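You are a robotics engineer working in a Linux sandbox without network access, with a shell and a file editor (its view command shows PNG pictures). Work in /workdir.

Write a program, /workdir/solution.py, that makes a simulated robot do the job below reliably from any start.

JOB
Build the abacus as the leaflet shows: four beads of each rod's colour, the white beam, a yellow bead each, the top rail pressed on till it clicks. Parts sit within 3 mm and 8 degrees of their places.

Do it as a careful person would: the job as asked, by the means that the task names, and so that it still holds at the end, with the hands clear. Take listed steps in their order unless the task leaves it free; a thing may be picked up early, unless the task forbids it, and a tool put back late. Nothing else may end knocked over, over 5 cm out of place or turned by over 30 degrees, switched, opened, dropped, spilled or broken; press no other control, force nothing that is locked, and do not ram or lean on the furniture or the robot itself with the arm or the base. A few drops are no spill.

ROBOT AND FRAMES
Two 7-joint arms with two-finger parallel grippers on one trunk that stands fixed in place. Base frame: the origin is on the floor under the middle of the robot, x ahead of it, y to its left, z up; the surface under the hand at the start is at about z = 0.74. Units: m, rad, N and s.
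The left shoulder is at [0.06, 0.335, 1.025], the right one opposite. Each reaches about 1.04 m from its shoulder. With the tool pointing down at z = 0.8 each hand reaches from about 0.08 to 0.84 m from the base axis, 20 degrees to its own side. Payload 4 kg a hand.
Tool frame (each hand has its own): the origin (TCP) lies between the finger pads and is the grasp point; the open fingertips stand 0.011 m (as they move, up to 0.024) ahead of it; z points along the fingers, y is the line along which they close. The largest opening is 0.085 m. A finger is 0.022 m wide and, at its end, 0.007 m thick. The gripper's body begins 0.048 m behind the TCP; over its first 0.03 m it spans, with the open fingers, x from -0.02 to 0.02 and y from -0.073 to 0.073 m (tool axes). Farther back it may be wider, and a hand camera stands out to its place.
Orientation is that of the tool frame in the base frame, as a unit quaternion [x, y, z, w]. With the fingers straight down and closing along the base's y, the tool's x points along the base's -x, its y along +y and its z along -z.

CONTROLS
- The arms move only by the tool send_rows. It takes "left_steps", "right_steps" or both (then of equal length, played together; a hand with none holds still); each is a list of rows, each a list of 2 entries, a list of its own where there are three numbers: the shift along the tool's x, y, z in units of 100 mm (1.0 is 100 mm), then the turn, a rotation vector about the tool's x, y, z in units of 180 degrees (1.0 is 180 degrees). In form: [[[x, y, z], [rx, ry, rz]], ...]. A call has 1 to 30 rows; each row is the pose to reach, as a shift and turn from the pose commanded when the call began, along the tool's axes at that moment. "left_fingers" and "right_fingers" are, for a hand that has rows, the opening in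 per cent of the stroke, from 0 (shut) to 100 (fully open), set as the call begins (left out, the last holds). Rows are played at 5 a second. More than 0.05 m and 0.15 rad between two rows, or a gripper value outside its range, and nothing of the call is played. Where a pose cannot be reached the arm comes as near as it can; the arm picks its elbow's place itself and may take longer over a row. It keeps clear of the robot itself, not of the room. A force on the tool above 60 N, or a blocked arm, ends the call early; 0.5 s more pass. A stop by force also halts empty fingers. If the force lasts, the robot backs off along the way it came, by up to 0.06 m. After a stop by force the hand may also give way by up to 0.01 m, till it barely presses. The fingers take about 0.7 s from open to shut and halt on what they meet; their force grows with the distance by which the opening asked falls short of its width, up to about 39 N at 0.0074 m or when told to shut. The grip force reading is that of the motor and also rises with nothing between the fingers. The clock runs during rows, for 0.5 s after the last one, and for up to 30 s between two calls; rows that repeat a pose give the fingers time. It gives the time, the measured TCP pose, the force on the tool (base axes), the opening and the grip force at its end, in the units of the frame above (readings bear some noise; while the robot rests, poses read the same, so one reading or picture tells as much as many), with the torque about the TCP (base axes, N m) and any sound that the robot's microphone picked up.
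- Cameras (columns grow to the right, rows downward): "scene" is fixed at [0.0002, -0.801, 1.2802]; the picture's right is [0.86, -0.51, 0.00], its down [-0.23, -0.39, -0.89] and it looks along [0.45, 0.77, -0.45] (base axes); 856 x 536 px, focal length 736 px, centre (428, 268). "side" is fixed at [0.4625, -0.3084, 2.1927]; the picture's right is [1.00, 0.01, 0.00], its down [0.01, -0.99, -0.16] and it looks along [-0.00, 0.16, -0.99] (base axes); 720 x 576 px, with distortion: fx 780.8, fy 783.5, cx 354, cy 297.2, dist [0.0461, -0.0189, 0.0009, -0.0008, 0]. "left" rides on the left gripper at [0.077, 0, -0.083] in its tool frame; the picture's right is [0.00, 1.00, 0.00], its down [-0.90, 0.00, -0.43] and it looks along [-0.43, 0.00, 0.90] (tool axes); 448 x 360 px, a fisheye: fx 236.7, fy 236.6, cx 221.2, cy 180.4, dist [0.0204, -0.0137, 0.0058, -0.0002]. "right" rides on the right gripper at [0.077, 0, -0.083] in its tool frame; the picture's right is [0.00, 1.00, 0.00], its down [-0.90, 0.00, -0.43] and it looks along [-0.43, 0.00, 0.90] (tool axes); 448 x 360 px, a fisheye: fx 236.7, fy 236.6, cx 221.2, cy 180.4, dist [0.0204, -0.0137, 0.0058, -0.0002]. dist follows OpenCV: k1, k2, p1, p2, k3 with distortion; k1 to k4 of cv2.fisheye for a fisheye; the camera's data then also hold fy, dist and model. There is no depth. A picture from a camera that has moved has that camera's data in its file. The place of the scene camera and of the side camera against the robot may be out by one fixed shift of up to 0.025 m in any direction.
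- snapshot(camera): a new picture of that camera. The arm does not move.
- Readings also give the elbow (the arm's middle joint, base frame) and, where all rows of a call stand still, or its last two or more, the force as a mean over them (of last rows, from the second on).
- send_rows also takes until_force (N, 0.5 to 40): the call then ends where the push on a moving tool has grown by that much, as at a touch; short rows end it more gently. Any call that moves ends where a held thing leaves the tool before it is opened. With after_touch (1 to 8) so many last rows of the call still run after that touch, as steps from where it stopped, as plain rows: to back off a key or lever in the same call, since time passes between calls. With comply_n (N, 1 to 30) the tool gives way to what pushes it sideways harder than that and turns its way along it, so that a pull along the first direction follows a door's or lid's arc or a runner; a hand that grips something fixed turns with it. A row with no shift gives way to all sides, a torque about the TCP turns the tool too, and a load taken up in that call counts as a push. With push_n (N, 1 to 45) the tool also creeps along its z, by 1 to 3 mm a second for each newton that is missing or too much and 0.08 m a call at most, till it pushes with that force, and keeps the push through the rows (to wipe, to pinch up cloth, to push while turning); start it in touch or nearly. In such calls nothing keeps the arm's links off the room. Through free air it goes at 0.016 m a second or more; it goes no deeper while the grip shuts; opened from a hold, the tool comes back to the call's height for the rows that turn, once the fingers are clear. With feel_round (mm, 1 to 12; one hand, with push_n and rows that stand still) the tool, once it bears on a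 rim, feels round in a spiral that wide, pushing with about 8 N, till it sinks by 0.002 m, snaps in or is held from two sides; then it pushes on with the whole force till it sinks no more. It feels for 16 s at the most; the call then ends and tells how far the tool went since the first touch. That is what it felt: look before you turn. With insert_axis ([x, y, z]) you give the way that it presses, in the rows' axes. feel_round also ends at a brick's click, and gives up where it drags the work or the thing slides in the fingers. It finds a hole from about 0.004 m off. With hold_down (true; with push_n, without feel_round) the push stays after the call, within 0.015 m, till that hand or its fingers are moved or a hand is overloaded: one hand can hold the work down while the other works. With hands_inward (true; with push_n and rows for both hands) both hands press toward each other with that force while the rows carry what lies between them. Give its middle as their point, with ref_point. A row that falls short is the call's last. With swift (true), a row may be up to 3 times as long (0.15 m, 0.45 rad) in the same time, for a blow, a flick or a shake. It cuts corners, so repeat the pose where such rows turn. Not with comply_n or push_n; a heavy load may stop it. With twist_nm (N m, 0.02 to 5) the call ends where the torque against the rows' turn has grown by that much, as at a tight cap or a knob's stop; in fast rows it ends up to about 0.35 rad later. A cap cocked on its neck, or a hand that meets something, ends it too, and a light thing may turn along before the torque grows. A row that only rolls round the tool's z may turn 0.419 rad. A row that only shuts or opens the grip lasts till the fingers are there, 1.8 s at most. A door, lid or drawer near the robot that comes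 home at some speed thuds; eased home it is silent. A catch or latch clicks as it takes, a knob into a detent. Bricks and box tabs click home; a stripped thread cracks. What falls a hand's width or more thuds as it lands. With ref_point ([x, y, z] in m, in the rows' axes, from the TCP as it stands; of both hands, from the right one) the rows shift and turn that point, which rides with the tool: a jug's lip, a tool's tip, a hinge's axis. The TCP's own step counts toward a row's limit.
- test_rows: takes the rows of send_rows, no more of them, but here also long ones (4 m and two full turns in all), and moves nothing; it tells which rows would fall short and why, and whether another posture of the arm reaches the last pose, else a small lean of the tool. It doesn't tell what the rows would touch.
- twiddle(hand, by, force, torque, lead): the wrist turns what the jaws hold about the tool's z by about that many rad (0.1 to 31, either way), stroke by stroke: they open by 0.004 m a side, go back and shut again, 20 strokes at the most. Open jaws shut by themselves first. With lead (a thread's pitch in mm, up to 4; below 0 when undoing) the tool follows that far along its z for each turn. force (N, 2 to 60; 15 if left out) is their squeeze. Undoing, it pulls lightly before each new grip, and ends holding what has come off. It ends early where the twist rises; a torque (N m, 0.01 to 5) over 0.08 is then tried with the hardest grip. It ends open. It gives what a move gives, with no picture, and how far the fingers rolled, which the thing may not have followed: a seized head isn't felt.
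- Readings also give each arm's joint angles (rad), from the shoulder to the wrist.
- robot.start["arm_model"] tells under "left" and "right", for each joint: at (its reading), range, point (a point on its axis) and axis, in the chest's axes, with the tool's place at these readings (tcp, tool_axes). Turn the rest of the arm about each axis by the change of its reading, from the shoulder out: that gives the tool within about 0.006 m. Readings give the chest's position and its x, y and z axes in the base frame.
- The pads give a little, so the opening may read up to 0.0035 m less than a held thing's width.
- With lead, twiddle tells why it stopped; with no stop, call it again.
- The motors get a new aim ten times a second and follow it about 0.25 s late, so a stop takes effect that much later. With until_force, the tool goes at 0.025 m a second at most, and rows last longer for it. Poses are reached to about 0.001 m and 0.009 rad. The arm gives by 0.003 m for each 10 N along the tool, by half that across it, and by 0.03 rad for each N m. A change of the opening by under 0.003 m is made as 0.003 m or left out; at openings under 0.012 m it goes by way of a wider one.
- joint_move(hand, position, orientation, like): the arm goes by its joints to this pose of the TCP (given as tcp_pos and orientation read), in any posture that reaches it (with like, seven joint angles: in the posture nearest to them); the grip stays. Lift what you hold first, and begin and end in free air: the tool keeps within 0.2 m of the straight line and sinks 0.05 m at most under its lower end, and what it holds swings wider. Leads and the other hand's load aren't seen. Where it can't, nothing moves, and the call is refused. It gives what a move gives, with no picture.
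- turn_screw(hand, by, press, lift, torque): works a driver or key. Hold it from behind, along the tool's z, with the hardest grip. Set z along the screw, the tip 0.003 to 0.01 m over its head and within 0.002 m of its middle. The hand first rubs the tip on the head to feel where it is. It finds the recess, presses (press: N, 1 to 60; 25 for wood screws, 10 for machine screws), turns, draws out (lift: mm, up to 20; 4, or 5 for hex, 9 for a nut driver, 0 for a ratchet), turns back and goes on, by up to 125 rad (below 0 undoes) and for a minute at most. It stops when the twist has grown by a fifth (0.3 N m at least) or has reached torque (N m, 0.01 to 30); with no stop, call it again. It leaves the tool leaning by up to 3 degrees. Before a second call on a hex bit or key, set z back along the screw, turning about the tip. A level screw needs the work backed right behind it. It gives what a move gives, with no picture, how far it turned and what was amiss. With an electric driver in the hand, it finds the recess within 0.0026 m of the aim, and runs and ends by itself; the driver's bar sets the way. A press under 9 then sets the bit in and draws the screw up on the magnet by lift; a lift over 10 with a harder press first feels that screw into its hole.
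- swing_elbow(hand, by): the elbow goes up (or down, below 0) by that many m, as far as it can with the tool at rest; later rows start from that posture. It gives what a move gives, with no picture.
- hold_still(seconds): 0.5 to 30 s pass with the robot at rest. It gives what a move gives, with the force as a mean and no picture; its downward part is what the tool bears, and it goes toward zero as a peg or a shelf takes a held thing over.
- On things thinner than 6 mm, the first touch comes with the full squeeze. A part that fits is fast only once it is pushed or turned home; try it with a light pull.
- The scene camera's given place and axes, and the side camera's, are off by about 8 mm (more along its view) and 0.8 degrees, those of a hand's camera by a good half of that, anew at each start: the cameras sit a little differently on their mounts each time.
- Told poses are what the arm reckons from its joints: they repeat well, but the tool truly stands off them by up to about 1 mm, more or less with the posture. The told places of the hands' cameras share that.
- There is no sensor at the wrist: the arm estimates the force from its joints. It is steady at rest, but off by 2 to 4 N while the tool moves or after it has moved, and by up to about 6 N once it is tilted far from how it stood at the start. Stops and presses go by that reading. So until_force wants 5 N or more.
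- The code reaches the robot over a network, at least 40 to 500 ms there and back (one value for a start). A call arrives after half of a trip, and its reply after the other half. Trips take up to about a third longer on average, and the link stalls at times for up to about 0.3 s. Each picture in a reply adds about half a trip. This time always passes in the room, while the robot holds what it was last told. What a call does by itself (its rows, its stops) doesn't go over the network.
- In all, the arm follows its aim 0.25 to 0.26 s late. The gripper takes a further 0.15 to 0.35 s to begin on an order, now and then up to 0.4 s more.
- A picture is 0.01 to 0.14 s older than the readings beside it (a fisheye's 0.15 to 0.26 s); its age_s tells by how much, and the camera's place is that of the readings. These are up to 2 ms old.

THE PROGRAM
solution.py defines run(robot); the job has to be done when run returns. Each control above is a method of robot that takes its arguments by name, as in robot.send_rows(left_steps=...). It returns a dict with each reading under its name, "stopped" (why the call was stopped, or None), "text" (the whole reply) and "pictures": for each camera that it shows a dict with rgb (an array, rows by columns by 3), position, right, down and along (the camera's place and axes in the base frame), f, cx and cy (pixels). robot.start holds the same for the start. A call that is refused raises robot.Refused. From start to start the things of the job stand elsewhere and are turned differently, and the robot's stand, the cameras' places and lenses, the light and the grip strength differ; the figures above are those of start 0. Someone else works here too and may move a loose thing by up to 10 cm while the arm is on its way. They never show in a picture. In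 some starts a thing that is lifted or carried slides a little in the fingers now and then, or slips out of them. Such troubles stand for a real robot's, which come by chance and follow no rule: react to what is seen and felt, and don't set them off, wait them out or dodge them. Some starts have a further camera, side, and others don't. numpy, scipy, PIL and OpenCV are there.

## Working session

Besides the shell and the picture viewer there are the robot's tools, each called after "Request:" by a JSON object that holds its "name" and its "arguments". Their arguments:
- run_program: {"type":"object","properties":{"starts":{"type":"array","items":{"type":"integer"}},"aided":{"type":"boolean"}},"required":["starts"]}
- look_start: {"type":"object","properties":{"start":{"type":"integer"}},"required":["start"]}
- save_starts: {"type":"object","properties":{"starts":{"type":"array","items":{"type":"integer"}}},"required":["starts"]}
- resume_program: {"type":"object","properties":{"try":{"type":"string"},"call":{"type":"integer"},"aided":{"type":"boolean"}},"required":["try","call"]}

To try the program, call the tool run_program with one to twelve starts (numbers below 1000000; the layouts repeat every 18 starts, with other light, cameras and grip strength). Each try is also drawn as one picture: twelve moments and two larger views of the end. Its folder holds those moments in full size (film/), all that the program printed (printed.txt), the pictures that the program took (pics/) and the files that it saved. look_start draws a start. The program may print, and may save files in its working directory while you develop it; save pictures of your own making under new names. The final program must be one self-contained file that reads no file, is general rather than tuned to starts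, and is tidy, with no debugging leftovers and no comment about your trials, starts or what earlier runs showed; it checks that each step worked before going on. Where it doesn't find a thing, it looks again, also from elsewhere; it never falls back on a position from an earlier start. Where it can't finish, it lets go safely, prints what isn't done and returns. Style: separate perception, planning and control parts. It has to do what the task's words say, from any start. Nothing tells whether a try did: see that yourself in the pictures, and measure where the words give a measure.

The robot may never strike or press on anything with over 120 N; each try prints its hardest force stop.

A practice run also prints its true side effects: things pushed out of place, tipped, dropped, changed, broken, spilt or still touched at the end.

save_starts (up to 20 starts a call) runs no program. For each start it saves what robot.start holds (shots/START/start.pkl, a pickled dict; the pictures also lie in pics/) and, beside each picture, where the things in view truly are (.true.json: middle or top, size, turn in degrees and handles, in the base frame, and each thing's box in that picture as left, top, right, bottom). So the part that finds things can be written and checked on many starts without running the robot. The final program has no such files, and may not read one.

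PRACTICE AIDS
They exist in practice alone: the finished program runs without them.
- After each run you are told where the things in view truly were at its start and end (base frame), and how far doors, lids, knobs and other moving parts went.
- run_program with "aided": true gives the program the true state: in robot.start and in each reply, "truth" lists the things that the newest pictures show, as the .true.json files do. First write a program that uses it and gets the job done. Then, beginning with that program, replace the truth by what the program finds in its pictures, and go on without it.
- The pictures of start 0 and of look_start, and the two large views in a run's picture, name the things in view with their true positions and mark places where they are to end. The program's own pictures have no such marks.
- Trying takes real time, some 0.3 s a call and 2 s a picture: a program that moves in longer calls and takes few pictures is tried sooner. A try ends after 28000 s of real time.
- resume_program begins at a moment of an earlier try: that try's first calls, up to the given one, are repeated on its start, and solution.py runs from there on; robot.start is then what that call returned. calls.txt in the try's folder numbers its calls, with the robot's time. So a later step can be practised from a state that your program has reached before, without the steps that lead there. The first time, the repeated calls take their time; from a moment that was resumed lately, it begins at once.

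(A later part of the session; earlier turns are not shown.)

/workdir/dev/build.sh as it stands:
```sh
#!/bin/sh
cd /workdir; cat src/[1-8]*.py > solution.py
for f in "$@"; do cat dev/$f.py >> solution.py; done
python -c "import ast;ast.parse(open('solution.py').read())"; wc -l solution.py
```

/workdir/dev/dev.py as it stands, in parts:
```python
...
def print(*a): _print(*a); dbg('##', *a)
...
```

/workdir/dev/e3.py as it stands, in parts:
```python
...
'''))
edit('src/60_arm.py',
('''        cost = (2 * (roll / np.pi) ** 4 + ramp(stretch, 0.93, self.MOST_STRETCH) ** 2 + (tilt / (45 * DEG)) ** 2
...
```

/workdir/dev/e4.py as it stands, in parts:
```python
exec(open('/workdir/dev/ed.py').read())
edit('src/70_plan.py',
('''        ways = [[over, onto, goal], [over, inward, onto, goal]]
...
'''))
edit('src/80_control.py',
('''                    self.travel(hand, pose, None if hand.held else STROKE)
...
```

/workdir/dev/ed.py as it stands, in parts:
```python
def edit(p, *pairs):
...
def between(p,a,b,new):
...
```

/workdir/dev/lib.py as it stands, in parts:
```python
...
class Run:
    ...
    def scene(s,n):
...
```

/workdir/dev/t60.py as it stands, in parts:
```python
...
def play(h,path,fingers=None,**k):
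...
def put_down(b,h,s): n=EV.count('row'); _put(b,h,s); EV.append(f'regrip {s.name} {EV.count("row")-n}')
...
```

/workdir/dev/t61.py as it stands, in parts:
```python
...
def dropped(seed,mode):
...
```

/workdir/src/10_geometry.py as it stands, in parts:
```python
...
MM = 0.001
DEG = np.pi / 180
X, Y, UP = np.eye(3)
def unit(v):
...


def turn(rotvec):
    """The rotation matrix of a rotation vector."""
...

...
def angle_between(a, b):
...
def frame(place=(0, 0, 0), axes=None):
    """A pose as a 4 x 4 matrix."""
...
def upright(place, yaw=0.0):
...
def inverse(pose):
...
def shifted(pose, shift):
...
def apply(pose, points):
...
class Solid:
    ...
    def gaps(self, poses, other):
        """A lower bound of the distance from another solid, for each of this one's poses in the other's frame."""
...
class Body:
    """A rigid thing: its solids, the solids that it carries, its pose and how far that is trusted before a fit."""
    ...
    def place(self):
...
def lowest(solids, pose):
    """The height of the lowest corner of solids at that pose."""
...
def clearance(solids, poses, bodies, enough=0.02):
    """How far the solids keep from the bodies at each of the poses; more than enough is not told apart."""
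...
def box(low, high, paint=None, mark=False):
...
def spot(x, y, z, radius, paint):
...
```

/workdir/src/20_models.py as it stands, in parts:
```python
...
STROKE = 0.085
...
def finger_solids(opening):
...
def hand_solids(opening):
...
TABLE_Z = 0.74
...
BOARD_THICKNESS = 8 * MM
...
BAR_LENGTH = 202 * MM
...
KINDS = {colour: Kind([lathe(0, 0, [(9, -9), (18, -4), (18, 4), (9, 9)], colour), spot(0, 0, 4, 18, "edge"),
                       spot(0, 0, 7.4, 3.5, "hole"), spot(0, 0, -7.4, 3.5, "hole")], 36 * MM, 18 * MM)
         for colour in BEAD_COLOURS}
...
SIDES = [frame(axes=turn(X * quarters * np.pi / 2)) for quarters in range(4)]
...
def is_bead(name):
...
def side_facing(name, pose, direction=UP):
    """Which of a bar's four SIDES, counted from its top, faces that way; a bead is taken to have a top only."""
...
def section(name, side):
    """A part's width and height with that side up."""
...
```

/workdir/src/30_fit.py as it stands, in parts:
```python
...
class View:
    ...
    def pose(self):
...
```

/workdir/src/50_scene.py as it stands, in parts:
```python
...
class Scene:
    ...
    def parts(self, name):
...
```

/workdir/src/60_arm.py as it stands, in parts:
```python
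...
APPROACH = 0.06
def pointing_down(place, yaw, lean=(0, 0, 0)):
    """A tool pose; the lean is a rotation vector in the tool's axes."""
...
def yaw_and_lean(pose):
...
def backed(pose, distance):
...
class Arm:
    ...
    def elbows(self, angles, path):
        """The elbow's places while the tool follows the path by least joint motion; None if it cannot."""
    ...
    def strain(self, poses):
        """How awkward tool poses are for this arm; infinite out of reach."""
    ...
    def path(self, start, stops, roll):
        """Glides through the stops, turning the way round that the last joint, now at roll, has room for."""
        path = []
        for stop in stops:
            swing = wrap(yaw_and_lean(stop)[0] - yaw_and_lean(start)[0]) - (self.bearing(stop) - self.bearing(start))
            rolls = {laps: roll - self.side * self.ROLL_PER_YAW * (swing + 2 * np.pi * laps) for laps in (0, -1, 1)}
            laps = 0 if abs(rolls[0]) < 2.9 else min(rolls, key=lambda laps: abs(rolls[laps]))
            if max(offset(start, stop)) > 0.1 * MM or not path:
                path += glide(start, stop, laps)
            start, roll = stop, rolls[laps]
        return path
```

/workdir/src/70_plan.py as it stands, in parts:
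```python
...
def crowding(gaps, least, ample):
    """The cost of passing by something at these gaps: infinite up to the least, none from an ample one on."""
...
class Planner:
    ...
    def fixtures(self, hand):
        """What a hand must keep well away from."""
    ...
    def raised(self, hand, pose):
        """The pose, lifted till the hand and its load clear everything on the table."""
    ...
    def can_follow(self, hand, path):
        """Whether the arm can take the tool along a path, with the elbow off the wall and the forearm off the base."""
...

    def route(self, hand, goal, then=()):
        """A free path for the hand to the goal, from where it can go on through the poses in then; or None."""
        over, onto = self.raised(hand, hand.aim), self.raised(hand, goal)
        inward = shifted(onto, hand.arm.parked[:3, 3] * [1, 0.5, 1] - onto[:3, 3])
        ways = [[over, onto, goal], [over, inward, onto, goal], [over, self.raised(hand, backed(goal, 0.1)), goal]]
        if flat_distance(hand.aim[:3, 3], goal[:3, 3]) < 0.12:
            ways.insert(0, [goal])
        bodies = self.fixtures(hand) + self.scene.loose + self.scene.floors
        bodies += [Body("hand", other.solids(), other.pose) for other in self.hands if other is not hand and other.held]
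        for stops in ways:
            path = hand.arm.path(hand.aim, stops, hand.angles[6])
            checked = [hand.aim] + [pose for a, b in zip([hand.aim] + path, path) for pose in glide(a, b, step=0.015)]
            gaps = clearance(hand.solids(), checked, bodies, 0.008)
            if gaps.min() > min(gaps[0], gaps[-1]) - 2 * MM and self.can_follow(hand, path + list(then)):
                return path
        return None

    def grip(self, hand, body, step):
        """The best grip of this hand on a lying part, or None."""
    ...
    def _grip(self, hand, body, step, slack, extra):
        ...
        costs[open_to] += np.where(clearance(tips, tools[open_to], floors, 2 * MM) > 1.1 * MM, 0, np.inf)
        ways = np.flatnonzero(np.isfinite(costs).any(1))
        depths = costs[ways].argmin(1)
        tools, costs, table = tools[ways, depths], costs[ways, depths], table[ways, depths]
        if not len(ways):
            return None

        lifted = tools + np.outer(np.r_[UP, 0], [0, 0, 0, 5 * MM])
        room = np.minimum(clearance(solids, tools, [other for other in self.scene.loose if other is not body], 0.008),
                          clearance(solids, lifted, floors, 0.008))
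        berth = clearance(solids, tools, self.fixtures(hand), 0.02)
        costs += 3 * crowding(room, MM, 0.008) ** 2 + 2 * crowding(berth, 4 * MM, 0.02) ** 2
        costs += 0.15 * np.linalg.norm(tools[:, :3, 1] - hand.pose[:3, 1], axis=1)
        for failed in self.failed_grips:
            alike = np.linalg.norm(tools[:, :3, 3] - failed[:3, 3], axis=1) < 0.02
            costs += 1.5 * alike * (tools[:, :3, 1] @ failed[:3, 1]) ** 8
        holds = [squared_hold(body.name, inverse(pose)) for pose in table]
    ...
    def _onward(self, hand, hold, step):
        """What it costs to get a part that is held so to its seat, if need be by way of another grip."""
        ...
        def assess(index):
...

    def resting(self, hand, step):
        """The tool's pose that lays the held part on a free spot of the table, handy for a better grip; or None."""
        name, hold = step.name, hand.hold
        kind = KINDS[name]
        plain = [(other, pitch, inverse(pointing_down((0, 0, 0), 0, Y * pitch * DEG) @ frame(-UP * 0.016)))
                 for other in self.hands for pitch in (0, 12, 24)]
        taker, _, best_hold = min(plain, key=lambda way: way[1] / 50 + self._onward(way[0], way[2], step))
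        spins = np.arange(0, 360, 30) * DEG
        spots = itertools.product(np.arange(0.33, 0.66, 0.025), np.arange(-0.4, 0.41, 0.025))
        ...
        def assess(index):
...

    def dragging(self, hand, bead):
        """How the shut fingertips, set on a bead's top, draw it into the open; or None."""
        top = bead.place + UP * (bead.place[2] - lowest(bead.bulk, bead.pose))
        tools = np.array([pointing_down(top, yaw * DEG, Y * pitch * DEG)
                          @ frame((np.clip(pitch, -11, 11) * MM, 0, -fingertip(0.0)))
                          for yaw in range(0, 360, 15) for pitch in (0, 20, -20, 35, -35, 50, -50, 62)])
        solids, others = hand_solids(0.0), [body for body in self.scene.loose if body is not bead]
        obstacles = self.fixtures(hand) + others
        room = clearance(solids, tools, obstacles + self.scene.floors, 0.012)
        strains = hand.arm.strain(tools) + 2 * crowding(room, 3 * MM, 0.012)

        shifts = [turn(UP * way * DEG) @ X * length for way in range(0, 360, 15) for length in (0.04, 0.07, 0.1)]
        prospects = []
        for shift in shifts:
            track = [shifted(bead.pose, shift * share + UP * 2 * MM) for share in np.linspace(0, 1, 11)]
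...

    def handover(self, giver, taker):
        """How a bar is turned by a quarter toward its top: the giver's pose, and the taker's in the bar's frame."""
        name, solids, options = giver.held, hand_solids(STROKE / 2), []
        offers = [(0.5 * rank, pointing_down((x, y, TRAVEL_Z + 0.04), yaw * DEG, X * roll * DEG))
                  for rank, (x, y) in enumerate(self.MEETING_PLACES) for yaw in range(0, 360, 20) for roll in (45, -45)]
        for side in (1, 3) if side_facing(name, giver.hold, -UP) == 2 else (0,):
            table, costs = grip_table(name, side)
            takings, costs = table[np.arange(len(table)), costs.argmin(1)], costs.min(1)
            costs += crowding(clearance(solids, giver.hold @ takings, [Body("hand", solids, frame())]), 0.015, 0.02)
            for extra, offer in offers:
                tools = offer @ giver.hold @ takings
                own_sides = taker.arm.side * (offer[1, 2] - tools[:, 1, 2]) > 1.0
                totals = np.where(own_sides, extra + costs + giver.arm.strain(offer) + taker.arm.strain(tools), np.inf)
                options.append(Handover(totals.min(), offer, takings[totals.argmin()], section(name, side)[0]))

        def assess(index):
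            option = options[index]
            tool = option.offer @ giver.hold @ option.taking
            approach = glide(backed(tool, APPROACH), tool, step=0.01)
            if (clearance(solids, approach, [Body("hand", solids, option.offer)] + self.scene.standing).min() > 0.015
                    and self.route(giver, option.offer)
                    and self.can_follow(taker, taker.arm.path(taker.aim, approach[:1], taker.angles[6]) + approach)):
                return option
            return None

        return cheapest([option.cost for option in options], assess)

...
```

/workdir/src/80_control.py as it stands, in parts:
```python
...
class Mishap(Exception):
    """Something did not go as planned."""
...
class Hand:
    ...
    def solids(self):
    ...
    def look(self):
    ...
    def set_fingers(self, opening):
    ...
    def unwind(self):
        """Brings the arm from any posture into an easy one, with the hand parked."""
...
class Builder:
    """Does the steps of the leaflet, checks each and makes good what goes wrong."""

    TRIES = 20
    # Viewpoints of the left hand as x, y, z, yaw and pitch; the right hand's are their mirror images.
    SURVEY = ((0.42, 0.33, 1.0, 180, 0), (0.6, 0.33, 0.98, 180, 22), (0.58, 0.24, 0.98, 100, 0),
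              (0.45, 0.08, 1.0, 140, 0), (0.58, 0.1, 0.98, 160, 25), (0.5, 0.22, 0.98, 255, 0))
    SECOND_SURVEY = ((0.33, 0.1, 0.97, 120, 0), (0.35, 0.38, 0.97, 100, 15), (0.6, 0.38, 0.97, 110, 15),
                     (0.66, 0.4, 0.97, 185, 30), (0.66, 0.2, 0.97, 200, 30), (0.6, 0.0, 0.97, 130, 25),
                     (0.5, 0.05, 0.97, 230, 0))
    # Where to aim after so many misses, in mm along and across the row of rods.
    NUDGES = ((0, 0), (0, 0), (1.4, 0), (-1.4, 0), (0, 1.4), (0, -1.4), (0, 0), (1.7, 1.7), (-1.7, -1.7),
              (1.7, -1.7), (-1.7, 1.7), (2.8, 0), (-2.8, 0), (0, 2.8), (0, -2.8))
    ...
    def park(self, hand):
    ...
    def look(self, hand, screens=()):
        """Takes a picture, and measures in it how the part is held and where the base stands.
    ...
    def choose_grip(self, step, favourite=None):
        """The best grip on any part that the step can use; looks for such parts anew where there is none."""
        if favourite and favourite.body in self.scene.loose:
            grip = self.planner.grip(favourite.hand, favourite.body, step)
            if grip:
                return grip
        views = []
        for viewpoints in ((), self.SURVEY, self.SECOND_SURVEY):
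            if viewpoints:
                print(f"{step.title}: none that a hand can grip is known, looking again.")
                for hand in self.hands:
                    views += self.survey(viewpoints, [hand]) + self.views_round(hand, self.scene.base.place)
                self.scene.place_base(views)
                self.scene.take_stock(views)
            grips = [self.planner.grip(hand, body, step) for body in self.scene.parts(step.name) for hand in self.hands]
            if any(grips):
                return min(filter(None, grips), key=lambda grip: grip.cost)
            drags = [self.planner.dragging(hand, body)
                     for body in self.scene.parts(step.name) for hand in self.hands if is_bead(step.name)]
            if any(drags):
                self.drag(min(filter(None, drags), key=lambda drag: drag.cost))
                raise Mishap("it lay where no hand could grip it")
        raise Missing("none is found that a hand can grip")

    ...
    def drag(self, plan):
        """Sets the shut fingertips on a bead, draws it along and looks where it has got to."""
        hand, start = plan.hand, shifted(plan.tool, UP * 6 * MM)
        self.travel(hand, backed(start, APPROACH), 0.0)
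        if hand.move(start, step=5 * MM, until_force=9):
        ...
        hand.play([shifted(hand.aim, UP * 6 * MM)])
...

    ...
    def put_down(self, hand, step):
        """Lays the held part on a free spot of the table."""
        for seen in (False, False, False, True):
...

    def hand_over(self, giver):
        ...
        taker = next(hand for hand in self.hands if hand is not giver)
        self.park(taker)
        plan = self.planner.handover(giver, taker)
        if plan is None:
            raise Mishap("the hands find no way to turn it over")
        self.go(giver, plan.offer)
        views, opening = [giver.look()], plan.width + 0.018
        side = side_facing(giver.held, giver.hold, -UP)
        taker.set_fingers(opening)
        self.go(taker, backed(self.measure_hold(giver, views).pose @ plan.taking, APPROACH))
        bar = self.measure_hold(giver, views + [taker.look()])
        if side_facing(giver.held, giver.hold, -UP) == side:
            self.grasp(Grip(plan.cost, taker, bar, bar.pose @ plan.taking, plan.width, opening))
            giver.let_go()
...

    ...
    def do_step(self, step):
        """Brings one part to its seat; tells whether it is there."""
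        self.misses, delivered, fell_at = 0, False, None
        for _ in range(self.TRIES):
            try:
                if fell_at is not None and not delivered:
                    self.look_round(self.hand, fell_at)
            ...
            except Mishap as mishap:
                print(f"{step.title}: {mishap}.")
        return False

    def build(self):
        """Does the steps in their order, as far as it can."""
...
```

```bash
cd /workdir && python - <<'E'
import sys,re
sys.path.insert(0,'dev')
from ed import *
edit('src/70_plan.py',
('''offers = [(0.5 * rank,''','''offers = [(1.5 * rank,'''),
('''            costs += crowding(clearance(solids, giver.hold @ takings, [Body("hand", solids, frame())]), 0.015, 0.02)
''','''            relative = giver.hold @ takings
            costs += crowding(clearance(solids, relative, [Body("hand", solids, frame())]), 0.015, 0.02)
            costs[np.linalg.norm(relative[:, :3, 3], axis=1) < 0.06] = np.inf
'''),
('''                tools = offer @ giver.hold @ takings
''','''                tools = offer @ relative
'''))
s=open('src/70_plan.py').read()
a=s.index('    def dragging('); b=s.index('    def handover(')
t=s[a:b].replace("set on a bead's top","set on a part's top").replace('for body in self.scene.loose if body is not bead','for other in self.scene.loose if other is not body').replace('[body for other','[other for other')
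t=re.sub(r'\bbead\b','body',t)
open('src/70_plan.py','w').write(s[:a]+t+s[b:]); print(t)
edit('src/80_control.py',
('''            grips = [self.planner.grip(hand, body, step) for body in self.scene.parts(step.name) for hand in self.hands]
''','''            pairs = list(itertools.product(self.hands, self.scene.parts(step.name)))
            grips = [self.planner.grip(hand, body, step) for hand, body in pairs]
'''),
('''            drags = [self.planner.dragging(hand, body)
                     for body in self.scene.parts(step.name) for hand in self.hands if is_bead(step.name)]
''','''            drags = [self.planner.dragging(hand, body) for hand, body in pairs]
'''),
('Sets the shut fingertips on a bead,','Sets the shut fingertips on a part,'),
('''        if plan is None:
            raise Mishap("the hands find no way to turn it over")
''','''        if plan is None:
            giver.unwind()
            raise Mishap("the hands find no way to turn it over")
'''))
E
sed -i 's/        if mode==.bar.: pose=/        if mode=="near": pose=sc.base.pose@upright((g.uniform(-.08,.08),g.choice([-1,1])*g.uniform(.05,.075),0.015),g.normal(0,0.15))@SIDES[g.choice([0,0,1,3,2 if k==16 else 0])]\n        elif mode=="bar": pose=/; s/if mode==.bar. else g.choice/if mode!="bead" else g.choice/' dev/t61.py
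export OMP_NUM_THREADS=1 OPENBLAS_NUM_THREADS=1; (timeout 570 python dev/t61.py 'range(300)' bar > /tmp/k0.txt 2>&1 &); timeout 570 python dev/t61.py 'range(300)' near > /tmp/k1.txt 2>&1; wc -l /tmp/k[01].txt; grep -c drag /tmp/k[01].txt; grep -v " OK " /tmp/k0.txt /tmp/k1.txt | cut -c1-300
```

```text
    def dragging(self, hand, body):
        """How the shut fingertips, set on a part's top, draw it into the open; or None."""
        top = body.place + UP * (body.place[2] - lowest(body.bulk, body.pose))
        tools = np.array([pointing_down(top, yaw * DEG, Y * pitch * DEG)
                          @ frame((np.clip(pitch, -11, 11) * MM, 0, -fingertip(0.0)))
                          for yaw in range(0, 360, 15) for pitch in (0, 20, -20, 35, -35, 50, -50, 62)])
        solids, others = hand_solids(0.0), [other for other in self.scene.loose if other is not body]
        obstacles = self.fixtures(hand) + others
        room = clearance(solids, tools, obstacles + self.scene.floors, 0.012)
        strains = hand.arm.strain(tools) + 2 * crowding(room, 3 * MM, 0.012)

        shifts = [turn(UP * way * DEG) @ X * length for way in range(0, 360, 15) for length in (0.04, 0.07, 0.1)]
        prospects = []
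        for shift in shifts:
            track = [shifted(body.pose, shift * share + UP * 2 * MM) for share in np.linspace(0, 1, 11)]
            gaps, end = clearance(body.bulk, track, obstacles + self.scene.floors, MM), track[-1][:3, 3]
            berth = clearance(body.bulk, track[-1:], self.scene.standing, 0.1)[0]
            space = clearance(body.bulk, track[-1:], others, 0.025)[0]
            prospects.append(np.inf if gaps.min() < gaps[0] - MM else
                             2 * (1 - berth / 0.1) + 2 * (1 - space / 0.025) + 10 * flat_distance(end, self.MIDDLE))

        def assess(index):
            tool, shift = tools[index // len(shifts)], shifts[index % len(shifts)]
            start, end = shifted(tool, UP * 6 * MM), shifted(tool, shift)
            path = glide(backed(start, APPROACH), start, step=0.01) + glide(tool, end, step=0.01)
            if (clearance(solids, path + [backed(end, APPROACH / 2)], obstacles, 4 * MM).min() > 3 * MM
                    and self.route(hand, backed(start, APPROACH), path)):
                return Drag(costs[index], hand, body, tool, shift)
            return None

        costs = np.add.outer(strains, prospects).ravel()
        return cheapest(costs, assess, 200)


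  297 /tmp/k0.txt
  212 /tmp/k1.txt
  509 total
/tmp/k0.txt:1
/tmp/k1.txt:20
/tmp/k0.txt:263 FAIL rail at [ 0.63 -0.16] rel [ 0.07 -0.07] yaw 171 side 1 gap 4 121 18s {'rail:7': 1, 'handover': 1} {'the left hand finds no way to [ 0.61 -0.06  0.96].': 19}
/tmp/k0.txt:269 FAIL rail at [ 0.74 -0.26] rel [ 0.16 -0.23] yaw 22 side 3 gap 171 38 8s {'rail:6': 1, 'handover': 1} {'the left hand finds no way to [0.62 0.11 0.96].': 19}
/tmp/k1.txt:0 FAIL rail at [0.69 0.15] rel [0.07 0.06] yaw 39 side 1 gap 10 98 8s {'rail:7': 1} {'the right hand finds no way to [ 0.63 -0.2   1.02].': 20}
/tmp/k1.txt:14 FAIL beam at [0.66 0.07] rel [ 0.04 -0.07] yaw 86 side 3 gap 12 100 10s {'beam:6': 1} {'the right hand finds no way to [ 0.54 -0.29  1.01].': 20}
/tmp/k1.txt:77 FAIL rail at [0.47 0.02] rel [0.04 0.07] yaw 99 side 1 gap 13 262 8s {'rail:7': 1} {'the right hand finds no way to [ 0.54 -0.29  1.01].': 20}
/tmp/k1.txt:99 FAIL rail at [0.7  0.06] rel [-0.02  0.05] yaw -74 side 1 gap 2 116 4s {} {'none that a hand can grip is known, looking again.': 2, 'GIVE UP none is found that a hand can grip': 1}
/tmp/k1.txt:141 FAIL beam at [0.64 0.05] rel [0.04 0.06] yaw -54 side 1 gap 2 54 8s {'beam:8': 1} {'the right hand finds no way to [ 0.54 -0.29  1.01].': 20}
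/tmp/k1.txt:148 FAIL rail at [0.61 0.02] rel [ 0.04 -0.06] yaw 57 side 3 gap 7 88 8s {'rail:10': 1} {'the right hand finds no way to [ 0.62 -0.2   1.02].': 20}
```

```bash
cd /workdir && cat > dev/t63.py <<'E'
exec(open('/workdir/dev/t61.py').read().split("if __name__=='__main__':\n  _print")[0])
_print=print; _go=Builder.go
def go(b,hand,goal,fingers=None):
    try: _go(b,hand,goal,fingers)
    except Mishap as m:
        P=b.planner; _print('  ',m,'from',hand.aim[:3,3],'q',hand.angles,'goal',np.hstack(yaw_and_lean(goal))/DEG,'strain',hand.arm.strain(goal),'held',[(h.held,h.pose[:3,3]) for h in b.hands])
        over,onto=P.raised(hand,hand.aim),P.raised(hand,goal)
        bodies=P.fixtures(hand)+b.scene.loose+b.scene.floors+[Body("hand",o.solids(),o.pose) for o in b.hands if o is not hand and o.held]
        inward=shifted(onto,hand.arm.parked[:3,3]*[1,0.5,1]-onto[:3,3])
        for stops in [[over,onto,goal],[over,inward,onto,goal],[over,P.raised(hand,backed(goal,0.1)),goal]]:
            path=hand.arm.path(hand.aim,stops,hand.angles[6]); gaps=clearance(hand.solids(),path,bodies,0.008)
            e=hand.arm.elbows(hand.angles,path); k=next((k for k in range(1,len(path)+1) if hand.arm.elbows(hand.angles,path[:k]) is None),None)
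            a=hand.angles.copy(); keep=hand.pose
            play(hand,path[:(k or len(path))]); q=hand.angles; hand.angles=a; hand.pose=hand.aim=keep
            _print('     gaps',gaps.min()/MM,gaps[-1]/MM,'ik fails at',k,len(path),q,'follow',P.can_follow(hand,path),e is not None and e[:,1].max(),b.scene.wall.place[1])
        raise
Builder.go=go
for seed,mode in eval(sys.argv[1]):
    b,body,step=dropped(seed,mode); print=lambda *a:None; b.TRIES=2; _print(seed); b.do_step(step)
_print(b.hands[0].arm.limits.T)
E
python dev/t63.py '[(263,"bar"),(269,"bar"),(0,"near"),(14,"near")]' | cut -c1-300
```

```text
263
   the left hand finds no way to [ 0.61 -0.06  0.96] from [0.42 0.36 1.06] q [-0.06  0.13  0.03  1.67 -0.    1.34  0.09] goal [-34.27   0.     0.     0.  ] strain 2.886085975308875 held [('rail', array([0.42, 0.36, 1.06])), (None, array([ 0.42, -0.36,  1.06]))]
     gaps 8.0 8.0 ik fails at 21 21 [ 0.69  0.94  0.32  0.65 -0.26  1.57 -2.91] follow False False 0.57
     gaps 8.0 8.0 ik fails at 24 31 [ 0.53  0.41  0.07  1.4  -0.03  1.34 -3.  ] follow False False 0.57
     gaps 8.0 8.0 ik fails at 21 25 [ 0.68  0.81  0.28  0.61 -0.2   1.74 -2.93] follow False False 0.57
269
   the left hand finds no way to [0.62 0.11 0.96] from [0.42 0.36 1.06] q [-0.06  0.13  0.03  1.67 -0.    1.34  0.09] goal [-15.22   0.     0.     0.  ] strain 1.720760650411142 held [('rail', array([0.42, 0.36, 1.06])), (None, array([ 0.42, -0.36,  1.06]))]
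     gaps 8.0 8.0 ik fails at 24 24 [ 0.56  0.76  0.44  1.04 -0.3   1.39 -2.93] follow False False 0.57
     gaps 8.0 8.0 ik fails at 23 31 [ 0.44  0.18  0.11  1.61 -0.02  1.35 -2.96] follow False False 0.57
     gaps 8.0 8.0 ik fails at 24 27 [ 0.51  0.74  0.41  0.77 -0.27  1.67 -2.98] follow False False 0.57
0
   the right hand finds no way to [ 0.63 -0.2   1.02] from [ 0.42 -0.36  1.06] q [-0.06  0.13  0.03  1.67 -0.    1.34  0.09] goal [-144.26   39.25   10.08    0.  ] strain 0.8185622396759012 held [('rail', array([ 0.54, -0.2 ,  0.97])), (None, array([ 0.42, -0.36,  1.06]))]
     gaps 4.9405731384364815 8.0 ik fails at None 12 [-0.16  0.91 -0.19  0.78 -0.51  1.75  0.63] follow True -0.3386327674537212 0.62
     gaps -30.041905613654578 8.0 ik fails at None 19 [-0.12  0.9  -0.08  0.78 -0.58  1.77  0.66] follow True -0.3386327674537212 0.62
     gaps 8.0 8.0 ik fails at 12 15 [-0.23  0.81 -0.12  0.68 -0.51  1.91  0.59] follow False False 0.62
   the right hand finds no way to [ 0.63 -0.2   1.02] from [ 0.42 -0.36  1.06] q [-0.06  0.13  0.03  1.67 -0.    1.34  0.09] goal [-144.26   39.25   10.08    0.  ] strain 0.8185622396759012 held [('rail', array([ 0.54, -0.2 ,  0.97])), (None, array([ 0.42, -0.36,  1.06]))]
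     gaps 4.940573138436283 8.0 ik fails at None 12 [-0.16  0.91 -0.19  0.78 -0.51  1.75  0.63] follow True -0.3386327674537212 0.62
     gaps -30.041905613654496 8.0 ik fails at None 19 [-0.12  0.9  -0.08  0.78 -0.58  1.77  0.66] follow True -0.3386327674537212 0.62
     gaps 8.0 8.0 ik fails at 12 15 [-0.23  0.81 -0.12  0.68 -0.51  1.91  0.59] follow False False 0.62
14
   the right hand finds no way to [ 0.54 -0.29  1.01] from [ 0.42 -0.36  1.06] q [-0.06  0.13  0.03  1.67 -0.    1.34  0.09] goal [ 52.   -38.15  -8.11   0.  ] strain 1.0830680883853505 held [('beam', array([ 0.54, -0.2 ,  0.97])), (None, array([ 0.42, -0.36,  1.06]))]
     gaps 8.0 8.0 ik fails at 20 24 [ 0.03  0.78  0.28  0.93 -0.37  1.99 -1.68] follow False False 0.62
     gaps -5.309575330494757 8.0 ik fails at None 29 [-0.06  0.82  0.3   0.96 -0.6   1.97 -1.97] follow True -0.2899381377711057 0.62
     gaps 8.0 8.0 ik fails at 15 27 [ 0.07  0.67  0.24  0.89 -0.1   2.01 -1.23] follow False False 0.62
   the right hand finds no way to [ 0.54 -0.29  1.01] from [ 0.42 -0.36  1.06] q [-0.06  0.13  0.03  1.67 -0.    1.34  0.09] goal [ 52.   -38.15  -8.11   0.  ] strain 1.0830680883853505 held [('beam', array([ 0.54, -0.2 ,  0.97])), (None, array([ 0.42, -0.36,  1.06]))]
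     gaps 8.0 8.0 ik fails at 20 24 [ 0.03  0.78  0.28  0.93 -0.37  1.99 -1.68] follow False False 0.62
     gaps -5.309575330494757 8.0 ik fails at None 29 [-0.06  0.82  0.3   0.96 -0.6   1.97 -1.97] follow True -0.2899381377711057 0.62
     gaps 8.0 8.0 ik fails at 15 27 [ 0.07  0.67  0.24  0.89 -0.1   2.01 -1.23] follow False False 0.62
[[-3.05 -2.2  -3.05  0.03 -3.05 -2.04 -3.05]
 [ 3.05  2.2   3.05  2.53  3.05  2.04  3.05]]
```

```bash
cd /workdir && python - <<'E'
import sys,re
sys.path.insert(0,'dev')
from ed import *
edit('src/60_arm.py',
('''            laps = 0 if abs(rolls[0]) < 2.9 else min(rolls, key=lambda laps: abs(rolls[laps]))
''','''            laps = 0 if abs(rolls[0]) + 0.1 * abs(swing) < 2.9 else min(rolls, key=lambda laps: abs(rolls[laps]))
'''))
edit('src/70_plan.py',
('''    def route(self, hand, goal, then=()):
        """A free path for the hand to the goal, from where it can go on through the poses in then; or None."""
''','''    def route(self, hand, goal, then=(), offer=None):
        """A free path for the hand to the goal, from where it can go on through the poses in then; or None.

        If the other hand holds a part, it is taken to stay where it is, or to wait at the pose of an offer.
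        """
'''),
('''        bodies += [Body("hand", other.solids(), other.pose) for other in self.hands if other is not hand and other.held]
''','''        bodies += [Body("hand", other.solids(), other.pose if offer is None else offer)
                   for other in self.hands if other is not hand and other.held]
'''),
('''                    and self.route(giver, option.offer)
                    and self.can_follow(taker, taker.arm.path(taker.aim, approach[:1], taker.angles[6]) + approach)):
''','''                    and self.route(giver, option.offer)
                    and self.route(taker, backed(tool, APPROACH), approach, option.offer)):
'''),
('''name, solids, options = giver.held, hand_solids(STROKE / 2), []''','''name, solids, options = giver.held, hand_solids(taker.opening), []'''))
between('src/70_plan.py','    def resting(','        def assess(index):\n            tool = tools[index]\n            above','''    def free_spots(self, name, side):
        """Level frames on the table and the boards where a part can lie with that side up, and their costs."""
        spots = itertools.product(np.arange(0.33, 0.71, 0.025), np.arange(-0.4, 0.41, 0.025), range(0, 360, 30))
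        spots = np.array([upright((x, y, TABLE_Z), yaw * DEG) for x, y, yaw in spots])
        width = section(name, side)[0]
        half = np.array([width if is_bead(name) else BAR_LENGTH, width]) / 2 / MM
        footprint = box((*-half, 1), (*half, 25))
        corners = spots[:, :3, :3] @ footprint.corners.T + spots[:, :3, 3:]
        room = clearance([footprint], spots, self.scene.boards, 0.04)
        for board in self.scene.boards:
            local = apply(inverse(board.pose), corners.transpose(0, 2, 1))
            inset = (board.solids[0].high - np.abs(local))[..., :2].min(axis=(1, 2))
            spots[inset > 0, 2, 3] += BOARD_THICKNESS
            room = np.where(inset > 0, inset + 0.015, room)
        room = np.minimum(room, clearance([footprint], spots, self.scene.loose, 0.04))
        berth = clearance([footprint], spots, self.scene.standing, 0.11)
        costs = 2 * crowding(room, 0.02, 0.04) + 3 * crowding(berth, 0.05, 0.11)
        free = np.isfinite(costs) & (corners[:, 0].min(1) > 0.3)
        return spots[free], costs[free]

    def resting(self, hand, step):
        """The tool's pose that lays the held part on a free spot, handy for a better grip; or None."""
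        side = side_facing(step.name, hand.hold, -UP)
        width, height = section(step.name, side)
        level = inverse(hand.hold @ SIDES[side])
        excess = max(0, angle_between(level[:3, 2], -UP) - 35 * DEG)
        tipped = frame(axes=turn(unit(np.cross(level[:3, 2], -UP)) * excess)) @ level
        solids = hand_solids(width + self.RELEASE_SLACK) + finger_solids(width)
        floor = min(lowest(KINDS[step.name].solids, tipped @ hand.hold), lowest(solids, tipped) - MM)
        spots, costs = self.free_spots(step.name, side)
        tools = spots @ shifted(tipped, -UP * floor)

        plain = [(other, pitch, pointing_down((0, 0, 0), 0, Y * pitch * DEG) @ frame(-UP * 0.016))
                 for other in self.hands for pitch in (0, 12, 24)]
        taker, _, taking = min(plain, key=lambda way: way[1] / 50 + self._onward(way[0], inverse(way[2]), step))
        regrips = np.array([spots @ upright(UP * height / 2, spin) @ taking for spin in (0, np.pi)])
        costs += hand.arm.strain(tools) + taker.arm.strain(regrips).min(0)
        costs += 2 * np.linalg.norm(tools[:, :2, 3] - hand.pose[:2, 3], axis=1)

''')
edit('src/80_control.py',
('''        self.park(taker)
        plan = self.planner.handover(giver, taker)
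        if plan is None:
            giver.unwind()
''','''        self.park(taker)
        taker.set_fingers(STROKE / 2)
        plan = self.planner.handover(giver, taker)
        if plan is None:
'''),
('''        views, opening = [giver.look()], plan.width + 0.018
        side = side_facing(giver.held, giver.hold, -UP)
        taker.set_fingers(opening)
''','''        views, side = [giver.look()], side_facing(giver.held, giver.hold, -UP)
'''),
('''bar.pose @ plan.taking, plan.width, opening))''','''bar.pose @ plan.taking, plan.width, STROKE / 2))'''),
('''        """Lays the held part on a free spot of the table."""''','''        """Lays the held part on a free spot."""'''),
('''        self.misses, delivered, fell_at = 0, False, None
        for _ in range(self.TRIES):
            try:
''','''        self.misses, setbacks, delivered, fell_at = 0, 0, False, None
        for _ in range(self.TRIES):
            try:
                if setbacks >= self.TRIES_PER_GRIP:
                    setbacks = 0
                    self.empty_hands(step)
'''),
('''                print(f"{step.title}: {mishap}.")
        return False
''','''                print(f"{step.title}: {mishap}.")
                setbacks += 1
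        return False
'''),
('''    TRIES = 20
''','''    TRIES, TRIES_PER_GRIP = 30, 6
'''))
E
grep -n "def clear_hands" -A12 src/80_control.py
```

```text
491:    def clear_hands(self):
492-        """Lays down what is still held and parks the hands."""
493-        for hand in sorted(self.hands, key=lambda hand: not hand.held):
494-            try:
495-                if hand.held:
496-                    self.put_down(hand, self.steps[0])
497-                self.park(hand)
498-            except Mishap as mishap:
499-                print(f"The {hand.name} hand stays where it is: {mishap}.")
500-
501-
502-def run(robot):
503-    builder = Builder(robot)
```

```bash
cd /workdir && python - <<'E'
import sys,re
sys.path.insert(0,'dev')
from ed import *
edit('src/80_control.py',
('''                if setbacks >= self.TRIES_PER_GRIP:
                    setbacks = 0
                    self.empty_hands(step)
''','''                if setbacks >= self.TRIES_PER_GRIP and self.hand.held:
                    setbacks = 0
                    self.put_down(self.hand, step)
'''))
E
awk 'length>120 {print FILENAME": "FNR": "length}' src/*.py
sed -i 's/h=g.hand; h.set_fingers=lambda o:setattr(h,.opening.,o or g.width); _grasp(b,g)/h=g.hand; h.set_fingers=lambda o:setattr(h,"opening",o or g.width); _grasp(b,g); del h.set_fingers/' dev/t60.py
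export OMP_NUM_THREADS=1 OPENBLAS_NUM_THREADS=1; (timeout 570 python dev/t61.py '[263,269]+list(range(300,600))' bar > /tmp/k0.txt 2>&1 &); timeout 570 python dev/t61.py '[0,14,77,99,141,148]+list(range(300,600))' near > /tmp/k1.txt 2>&1; wc -l /tmp/k[01].txt; grep -c drag /tmp/k[01].txt; grep -v " OK " /tmp/k0.txt /tmp/k1.txt | cut -c1-300; grep " OK " /tmp/k0.txt /tmp/k1.txt | grep "} {" | grep -v "lay where" | cut -c1-300; grep -oh "regrip [a-z]* [0-9]*" /tmp/k0.txt | cut -d' ' -f3 | sort -n | tr '\n' ' '
```

```text
  284 /tmp/k0.txt
  198 /tmp/k1.txt
  482 total
/tmp/k0.txt:1
/tmp/k1.txt:15
/tmp/k1.txt:99 FAIL rail at [0.7  0.06] rel [-0.02  0.05] yaw -74 side 1 gap 2 116 4s {} {'none that a hand can grip is known, looking again.': 2, 'GIVE UP none is found that a hand can grip': 1}
/tmp/k1.txt:463 FAIL rail at [ 0.68 -0.  ] rel [-0.01  0.06] yaw -158 side 3 gap 6 40 5s {'drag': 1} {'it lay where no hand could grip it.': 1, 'none that a hand can grip is known, looking again.': 2, 'GIVE UP none is found that a hand can grip': 1}
/tmp/k0.txt:263 OK rail at [ 0.63 -0.16] rel [ 0.07 -0.07] yaw 171 side 1 gap 4 121 7s {'rail:7': 1, 'handover': 1, 'regrip rail 35': 1} {'the left hand finds no way to [ 0.61 -0.06  0.96].': 6}
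/tmp/k1.txt:444 OK rail at [ 0.62 -0.04] rel [-0.01  0.07] yaw -174 side 3 gap 19 85 19s {'rail:9': 1, 'regrip rail 37': 1, 'handover': 1} {'the hands find no way to turn it over.': 6}
31 35 35 35 36 48 48 51 53 61 66 73 77 78 79 
```

```bash
cd /workdir && cat dev/mkresume.py; ls dev; grep -n "shows_seated.*yellow bead on the green" -A8 runs/022_start42/debug.txt | cut -c1-150;  grep -n "shows_seated.*yellow bead on the green" -B3 runs/022_start42/debug.txt | cut -c1-150; sed -n '368,382p' runs/022_start42/calls.txt | cut -c1-150
```

```text
"""mkresume.py RUN CALL [extra dev files]: builds a solution.py that goes on from that call of that run."""
import sys,base64,subprocess
exec(open('/workdir/dev/lib.py').read())
r=Run(sys.argv[1]); n=int(sys.argv[2]); st=dict(r.states[max(k for k in r.states if k<=n)])
last=next(l[2] for l in r.log[n::-1] if l[0]!='snapshot')
start={k:v for k,v in r.start.items() if k!='pictures'}
blob=base64.b64encode(pickle.dumps((start,st))).decode()
open('/workdir/dev/resume.py','w').write(f'''
import base64
_START, _ST = pickle.loads(base64.b64decode("{blob}"))
def PRELUDE(self): pass
def _resumed(self):
    sc = self.scene; st = _ST; sc.dots = st['dots']; sc.wall.pose = st['wall']
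    sc.base = Body('base', base_solids(sc.dots), st['base']); sc.leaflet = Body('leaflet', LEAFLET, st['leaflet'])
    self.steps = leaflet_steps(sc.dots)
    for _ in range(st['built']): sc.build_in(self.steps.pop(0))
    sc.boards = [Body('board', BOARD, p) for p in st['boards']]; sc.loose = [part(n, p) for n, p in st['loose']]
    for h in self.hands:
        h.mount.pose = st['mounts'][h.name]; h.held, h.hold = st['holds'][h.name]
        h._read(self.robot.hold_still(seconds=0.5))
    PRELUDE(self)
    while self.steps and self.do_step(self.steps[0]): self.scene.build_in(self.steps.pop(0))
Builder.build = _resumed
_rinit = Recorder.__init__
def _rnew(s, robot): _rinit(s, robot); s.start = _START; LOG[0] = ('start', {{}}, _START)
Recorder.__init__ = _rnew
''')
subprocess.run(['sh','/workdir/dev/build.sh','dev','resume']+sys.argv[3:])
40_old.py
a.png
b.png
barcases.pkl
basedata.pkl
brief.py
build.sh
cal3.pkl
cal3b.pkl
dev.py
dls.py
e1.py
e2.py
e3.py
e4.py
ed.py
explore_base.py
geofit.py
held.pkl
kin.py
lib.py
m3.txt
m_scene0.png
m_scene1.png
m_scene2.png
m_side0.png
m_side1.png
m_side2.png
mkheld.py
mkresume.py
o1.txt
o2.txt
ortho.py
p1.py
p2.py
raildata.pkl
resume.py
survey_only.py
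t1.py
t10.py
t11.py
t12.py
t13.py
t14.py
t15.py
t16.py
t17.py
t18.py
t19.py
t2.py
t3.py
t30.py
t31.py
t32.py
t33.py
t34.py
t35.py
t36.py
t37.py
t38.py
t39.py
t4.py
t40.out
t40.py
t41.py
t42.py
t43.py
t44.py
t45.py
t46.py
t47.py
t48.py
t49.py
t5.py
t50.py
t51.py
t52.py
t53.py
t54.py
t55.py
t56.py
t57.py
t58.py
t6.py
t60.py
t61.py
t62.py
t63.py
t7.py
t8.py
t9.py
644:    shows_seated 0.0s yellow bead on the green rod True 0.74
645-    choose_grip 0.8s right cost 12.21 open 0.039 rail [ 828.2 -316.9  749. ] yaw 85.2 tilt 0.0 yaw/lean [85. 12.  0.  0.] hold [-85.    0.   21.1]
646-[369] send_rows left 13 {} t 830.6 [0.4185, 0.36, 1.0592] q [0.01, 0.12, 0.11, 1.68, -0.02, 1.33, 0.1] ey 0.3351 w 0.0464 F [0.5, -1.7, -0.5] []
647-[370] send_rows right 17 {'right_fingers': 45.88235294117648} t 835.1 [0.8003, -0.3995, 0.9559] q [-0.04, 1.07, 0.29, 0.41, -0.27, 1.48, -1.5] ey 
648-[371] snap right
649-    check_base 0.0s True [587.8  35.2 740. ] yaw -18.7 tilt 0.1 [0. 0.]
650-    holes_show 0.0s 1 0.06
651-    holes_show 0.0s -1 0.20
652-    review 0.3s n=1 rail [ 829.1 -318.2  749. ] yaw 85.4 tilt 0.0
641-[367] send_rows left 5 {} t 826.2 [0.6635, 0.1157, 0.9525] q [0.34, 0.89, -0.0, 0.76, 0.0, 1.48, -0.02] ey 0.2269 w 0.0464 F [-0.4, -1.3, -1.7] []
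642-[368] snap left
643-    check_base 0.1s True [587.8  35.2 740. ] yaw -18.7 tilt 0.1 [337.62   0.9 ]
644:    shows_seated 0.0s yellow bead on the green rod True 0.74
368 826.3 s snapshot
369 830.6 s send_rows
370 835.1 s send_rows
371 835.2 s snapshot
372 837.6 s send_rows
373 837.7 s snapshot
374 841.6 s send_rows
375 841.7 s snapshot
376 843.3 s send_rows
377 845.1 s send_rows
378 851.0 s send_rows
379 853.0 s send_rows
380 856.4 s send_rows
381 858.5 s send_rows
382 858.6 s snapshot
```

```bash
cd /workdir && ls && wc -l src/*.py && cat dev/build.sh && cat dev/mkresume.py && ls runs | tail -30
```

```text
dev
pics
runs
shots
solution.py
src
src_v1
src_v2
src_v3
start0
   237 src/10_geometry.py
   105 src/20_models.py
   250 src/30_fit.py
   307 src/40_search.py
   183 src/50_scene.py
   118 src/60_arm.py
   346 src/70_plan.py
   510 src/80_control.py
  2056 total
#!/bin/sh
cd /workdir; cat src/[1-8]*.py > solution.py
for f in "$@"; do cat dev/$f.py >> solution.py; done
python -c "import ast;ast.parse(open('solution.py').read())"; wc -l solution.py
"""mkresume.py RUN CALL [extra dev files]: builds a solution.py that goes on from that call of that run."""
import sys,base64,subprocess
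exec(open('/workdir/dev/lib.py').read())
r=Run(sys.argv[1]); n=int(sys.argv[2]); st=dict(r.states[max(k for k in r.states if k<=n)])
last=next(l[2] for l in r.log[n::-1] if l[0]!='snapshot')
start={k:v for k,v in r.start.items() if k!='pictures'}
blob=base64.b64encode(pickle.dumps((start,st))).decode()
open('/workdir/dev/resume.py','w').write(f'''
import base64
_START, _ST = pickle.loads(base64.b64decode("{blob}"))
def PRELUDE(self): pass
def _resumed(self):
    sc = self.scene; st = _ST; sc.dots = st['dots']; sc.wall.pose = st['wall']
    sc.base = Body('base', base_solids(sc.dots), st['base']); sc.leaflet = Body('leaflet', LEAFLET, st['leaflet'])
    self.steps = leaflet_steps(sc.dots)
    for _ in range(st['built']): sc.build_in(self.steps.pop(0))
    sc.boards = [Body('board', BOARD, p) for p in st['boards']]; sc.loose = [part(n, p) for n, p in st['loose']]
    for h in self.hands:
        h.mount.pose = st['mounts'][h.name]; h.held, h.hold = st['holds'][h.name]
        h._read(self.robot.hold_still(seconds=0.5))
    PRELUDE(self)
    while self.steps and self.do_step(self.steps[0]): self.scene.build_in(self.steps.pop(0))
Builder.build = _resumed
_rinit = Recorder.__init__
def _rnew(s, robot): _rinit(s, robot); s.start = _START; LOG[0] = ('start', {{}}, _START)
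Recorder.__init__ = _rnew
''')
subprocess.run(['sh','/workdir/dev/build.sh','dev','resume']+sys.argv[3:])
016_start16
016_start17
016_start9
017_start13
018_start13
019_start7
020_start18
020_start19
020_start20
020_start21
020_start22
020_start23
020_start24
020_start33
021_start25
021_start26
021_start27
021_start28
021_start29
021_start30
021_start31
021_start32
022_start34
022_start35
022_start36
022_start37
022_start38
022_start39
022_start40
022_start42
```

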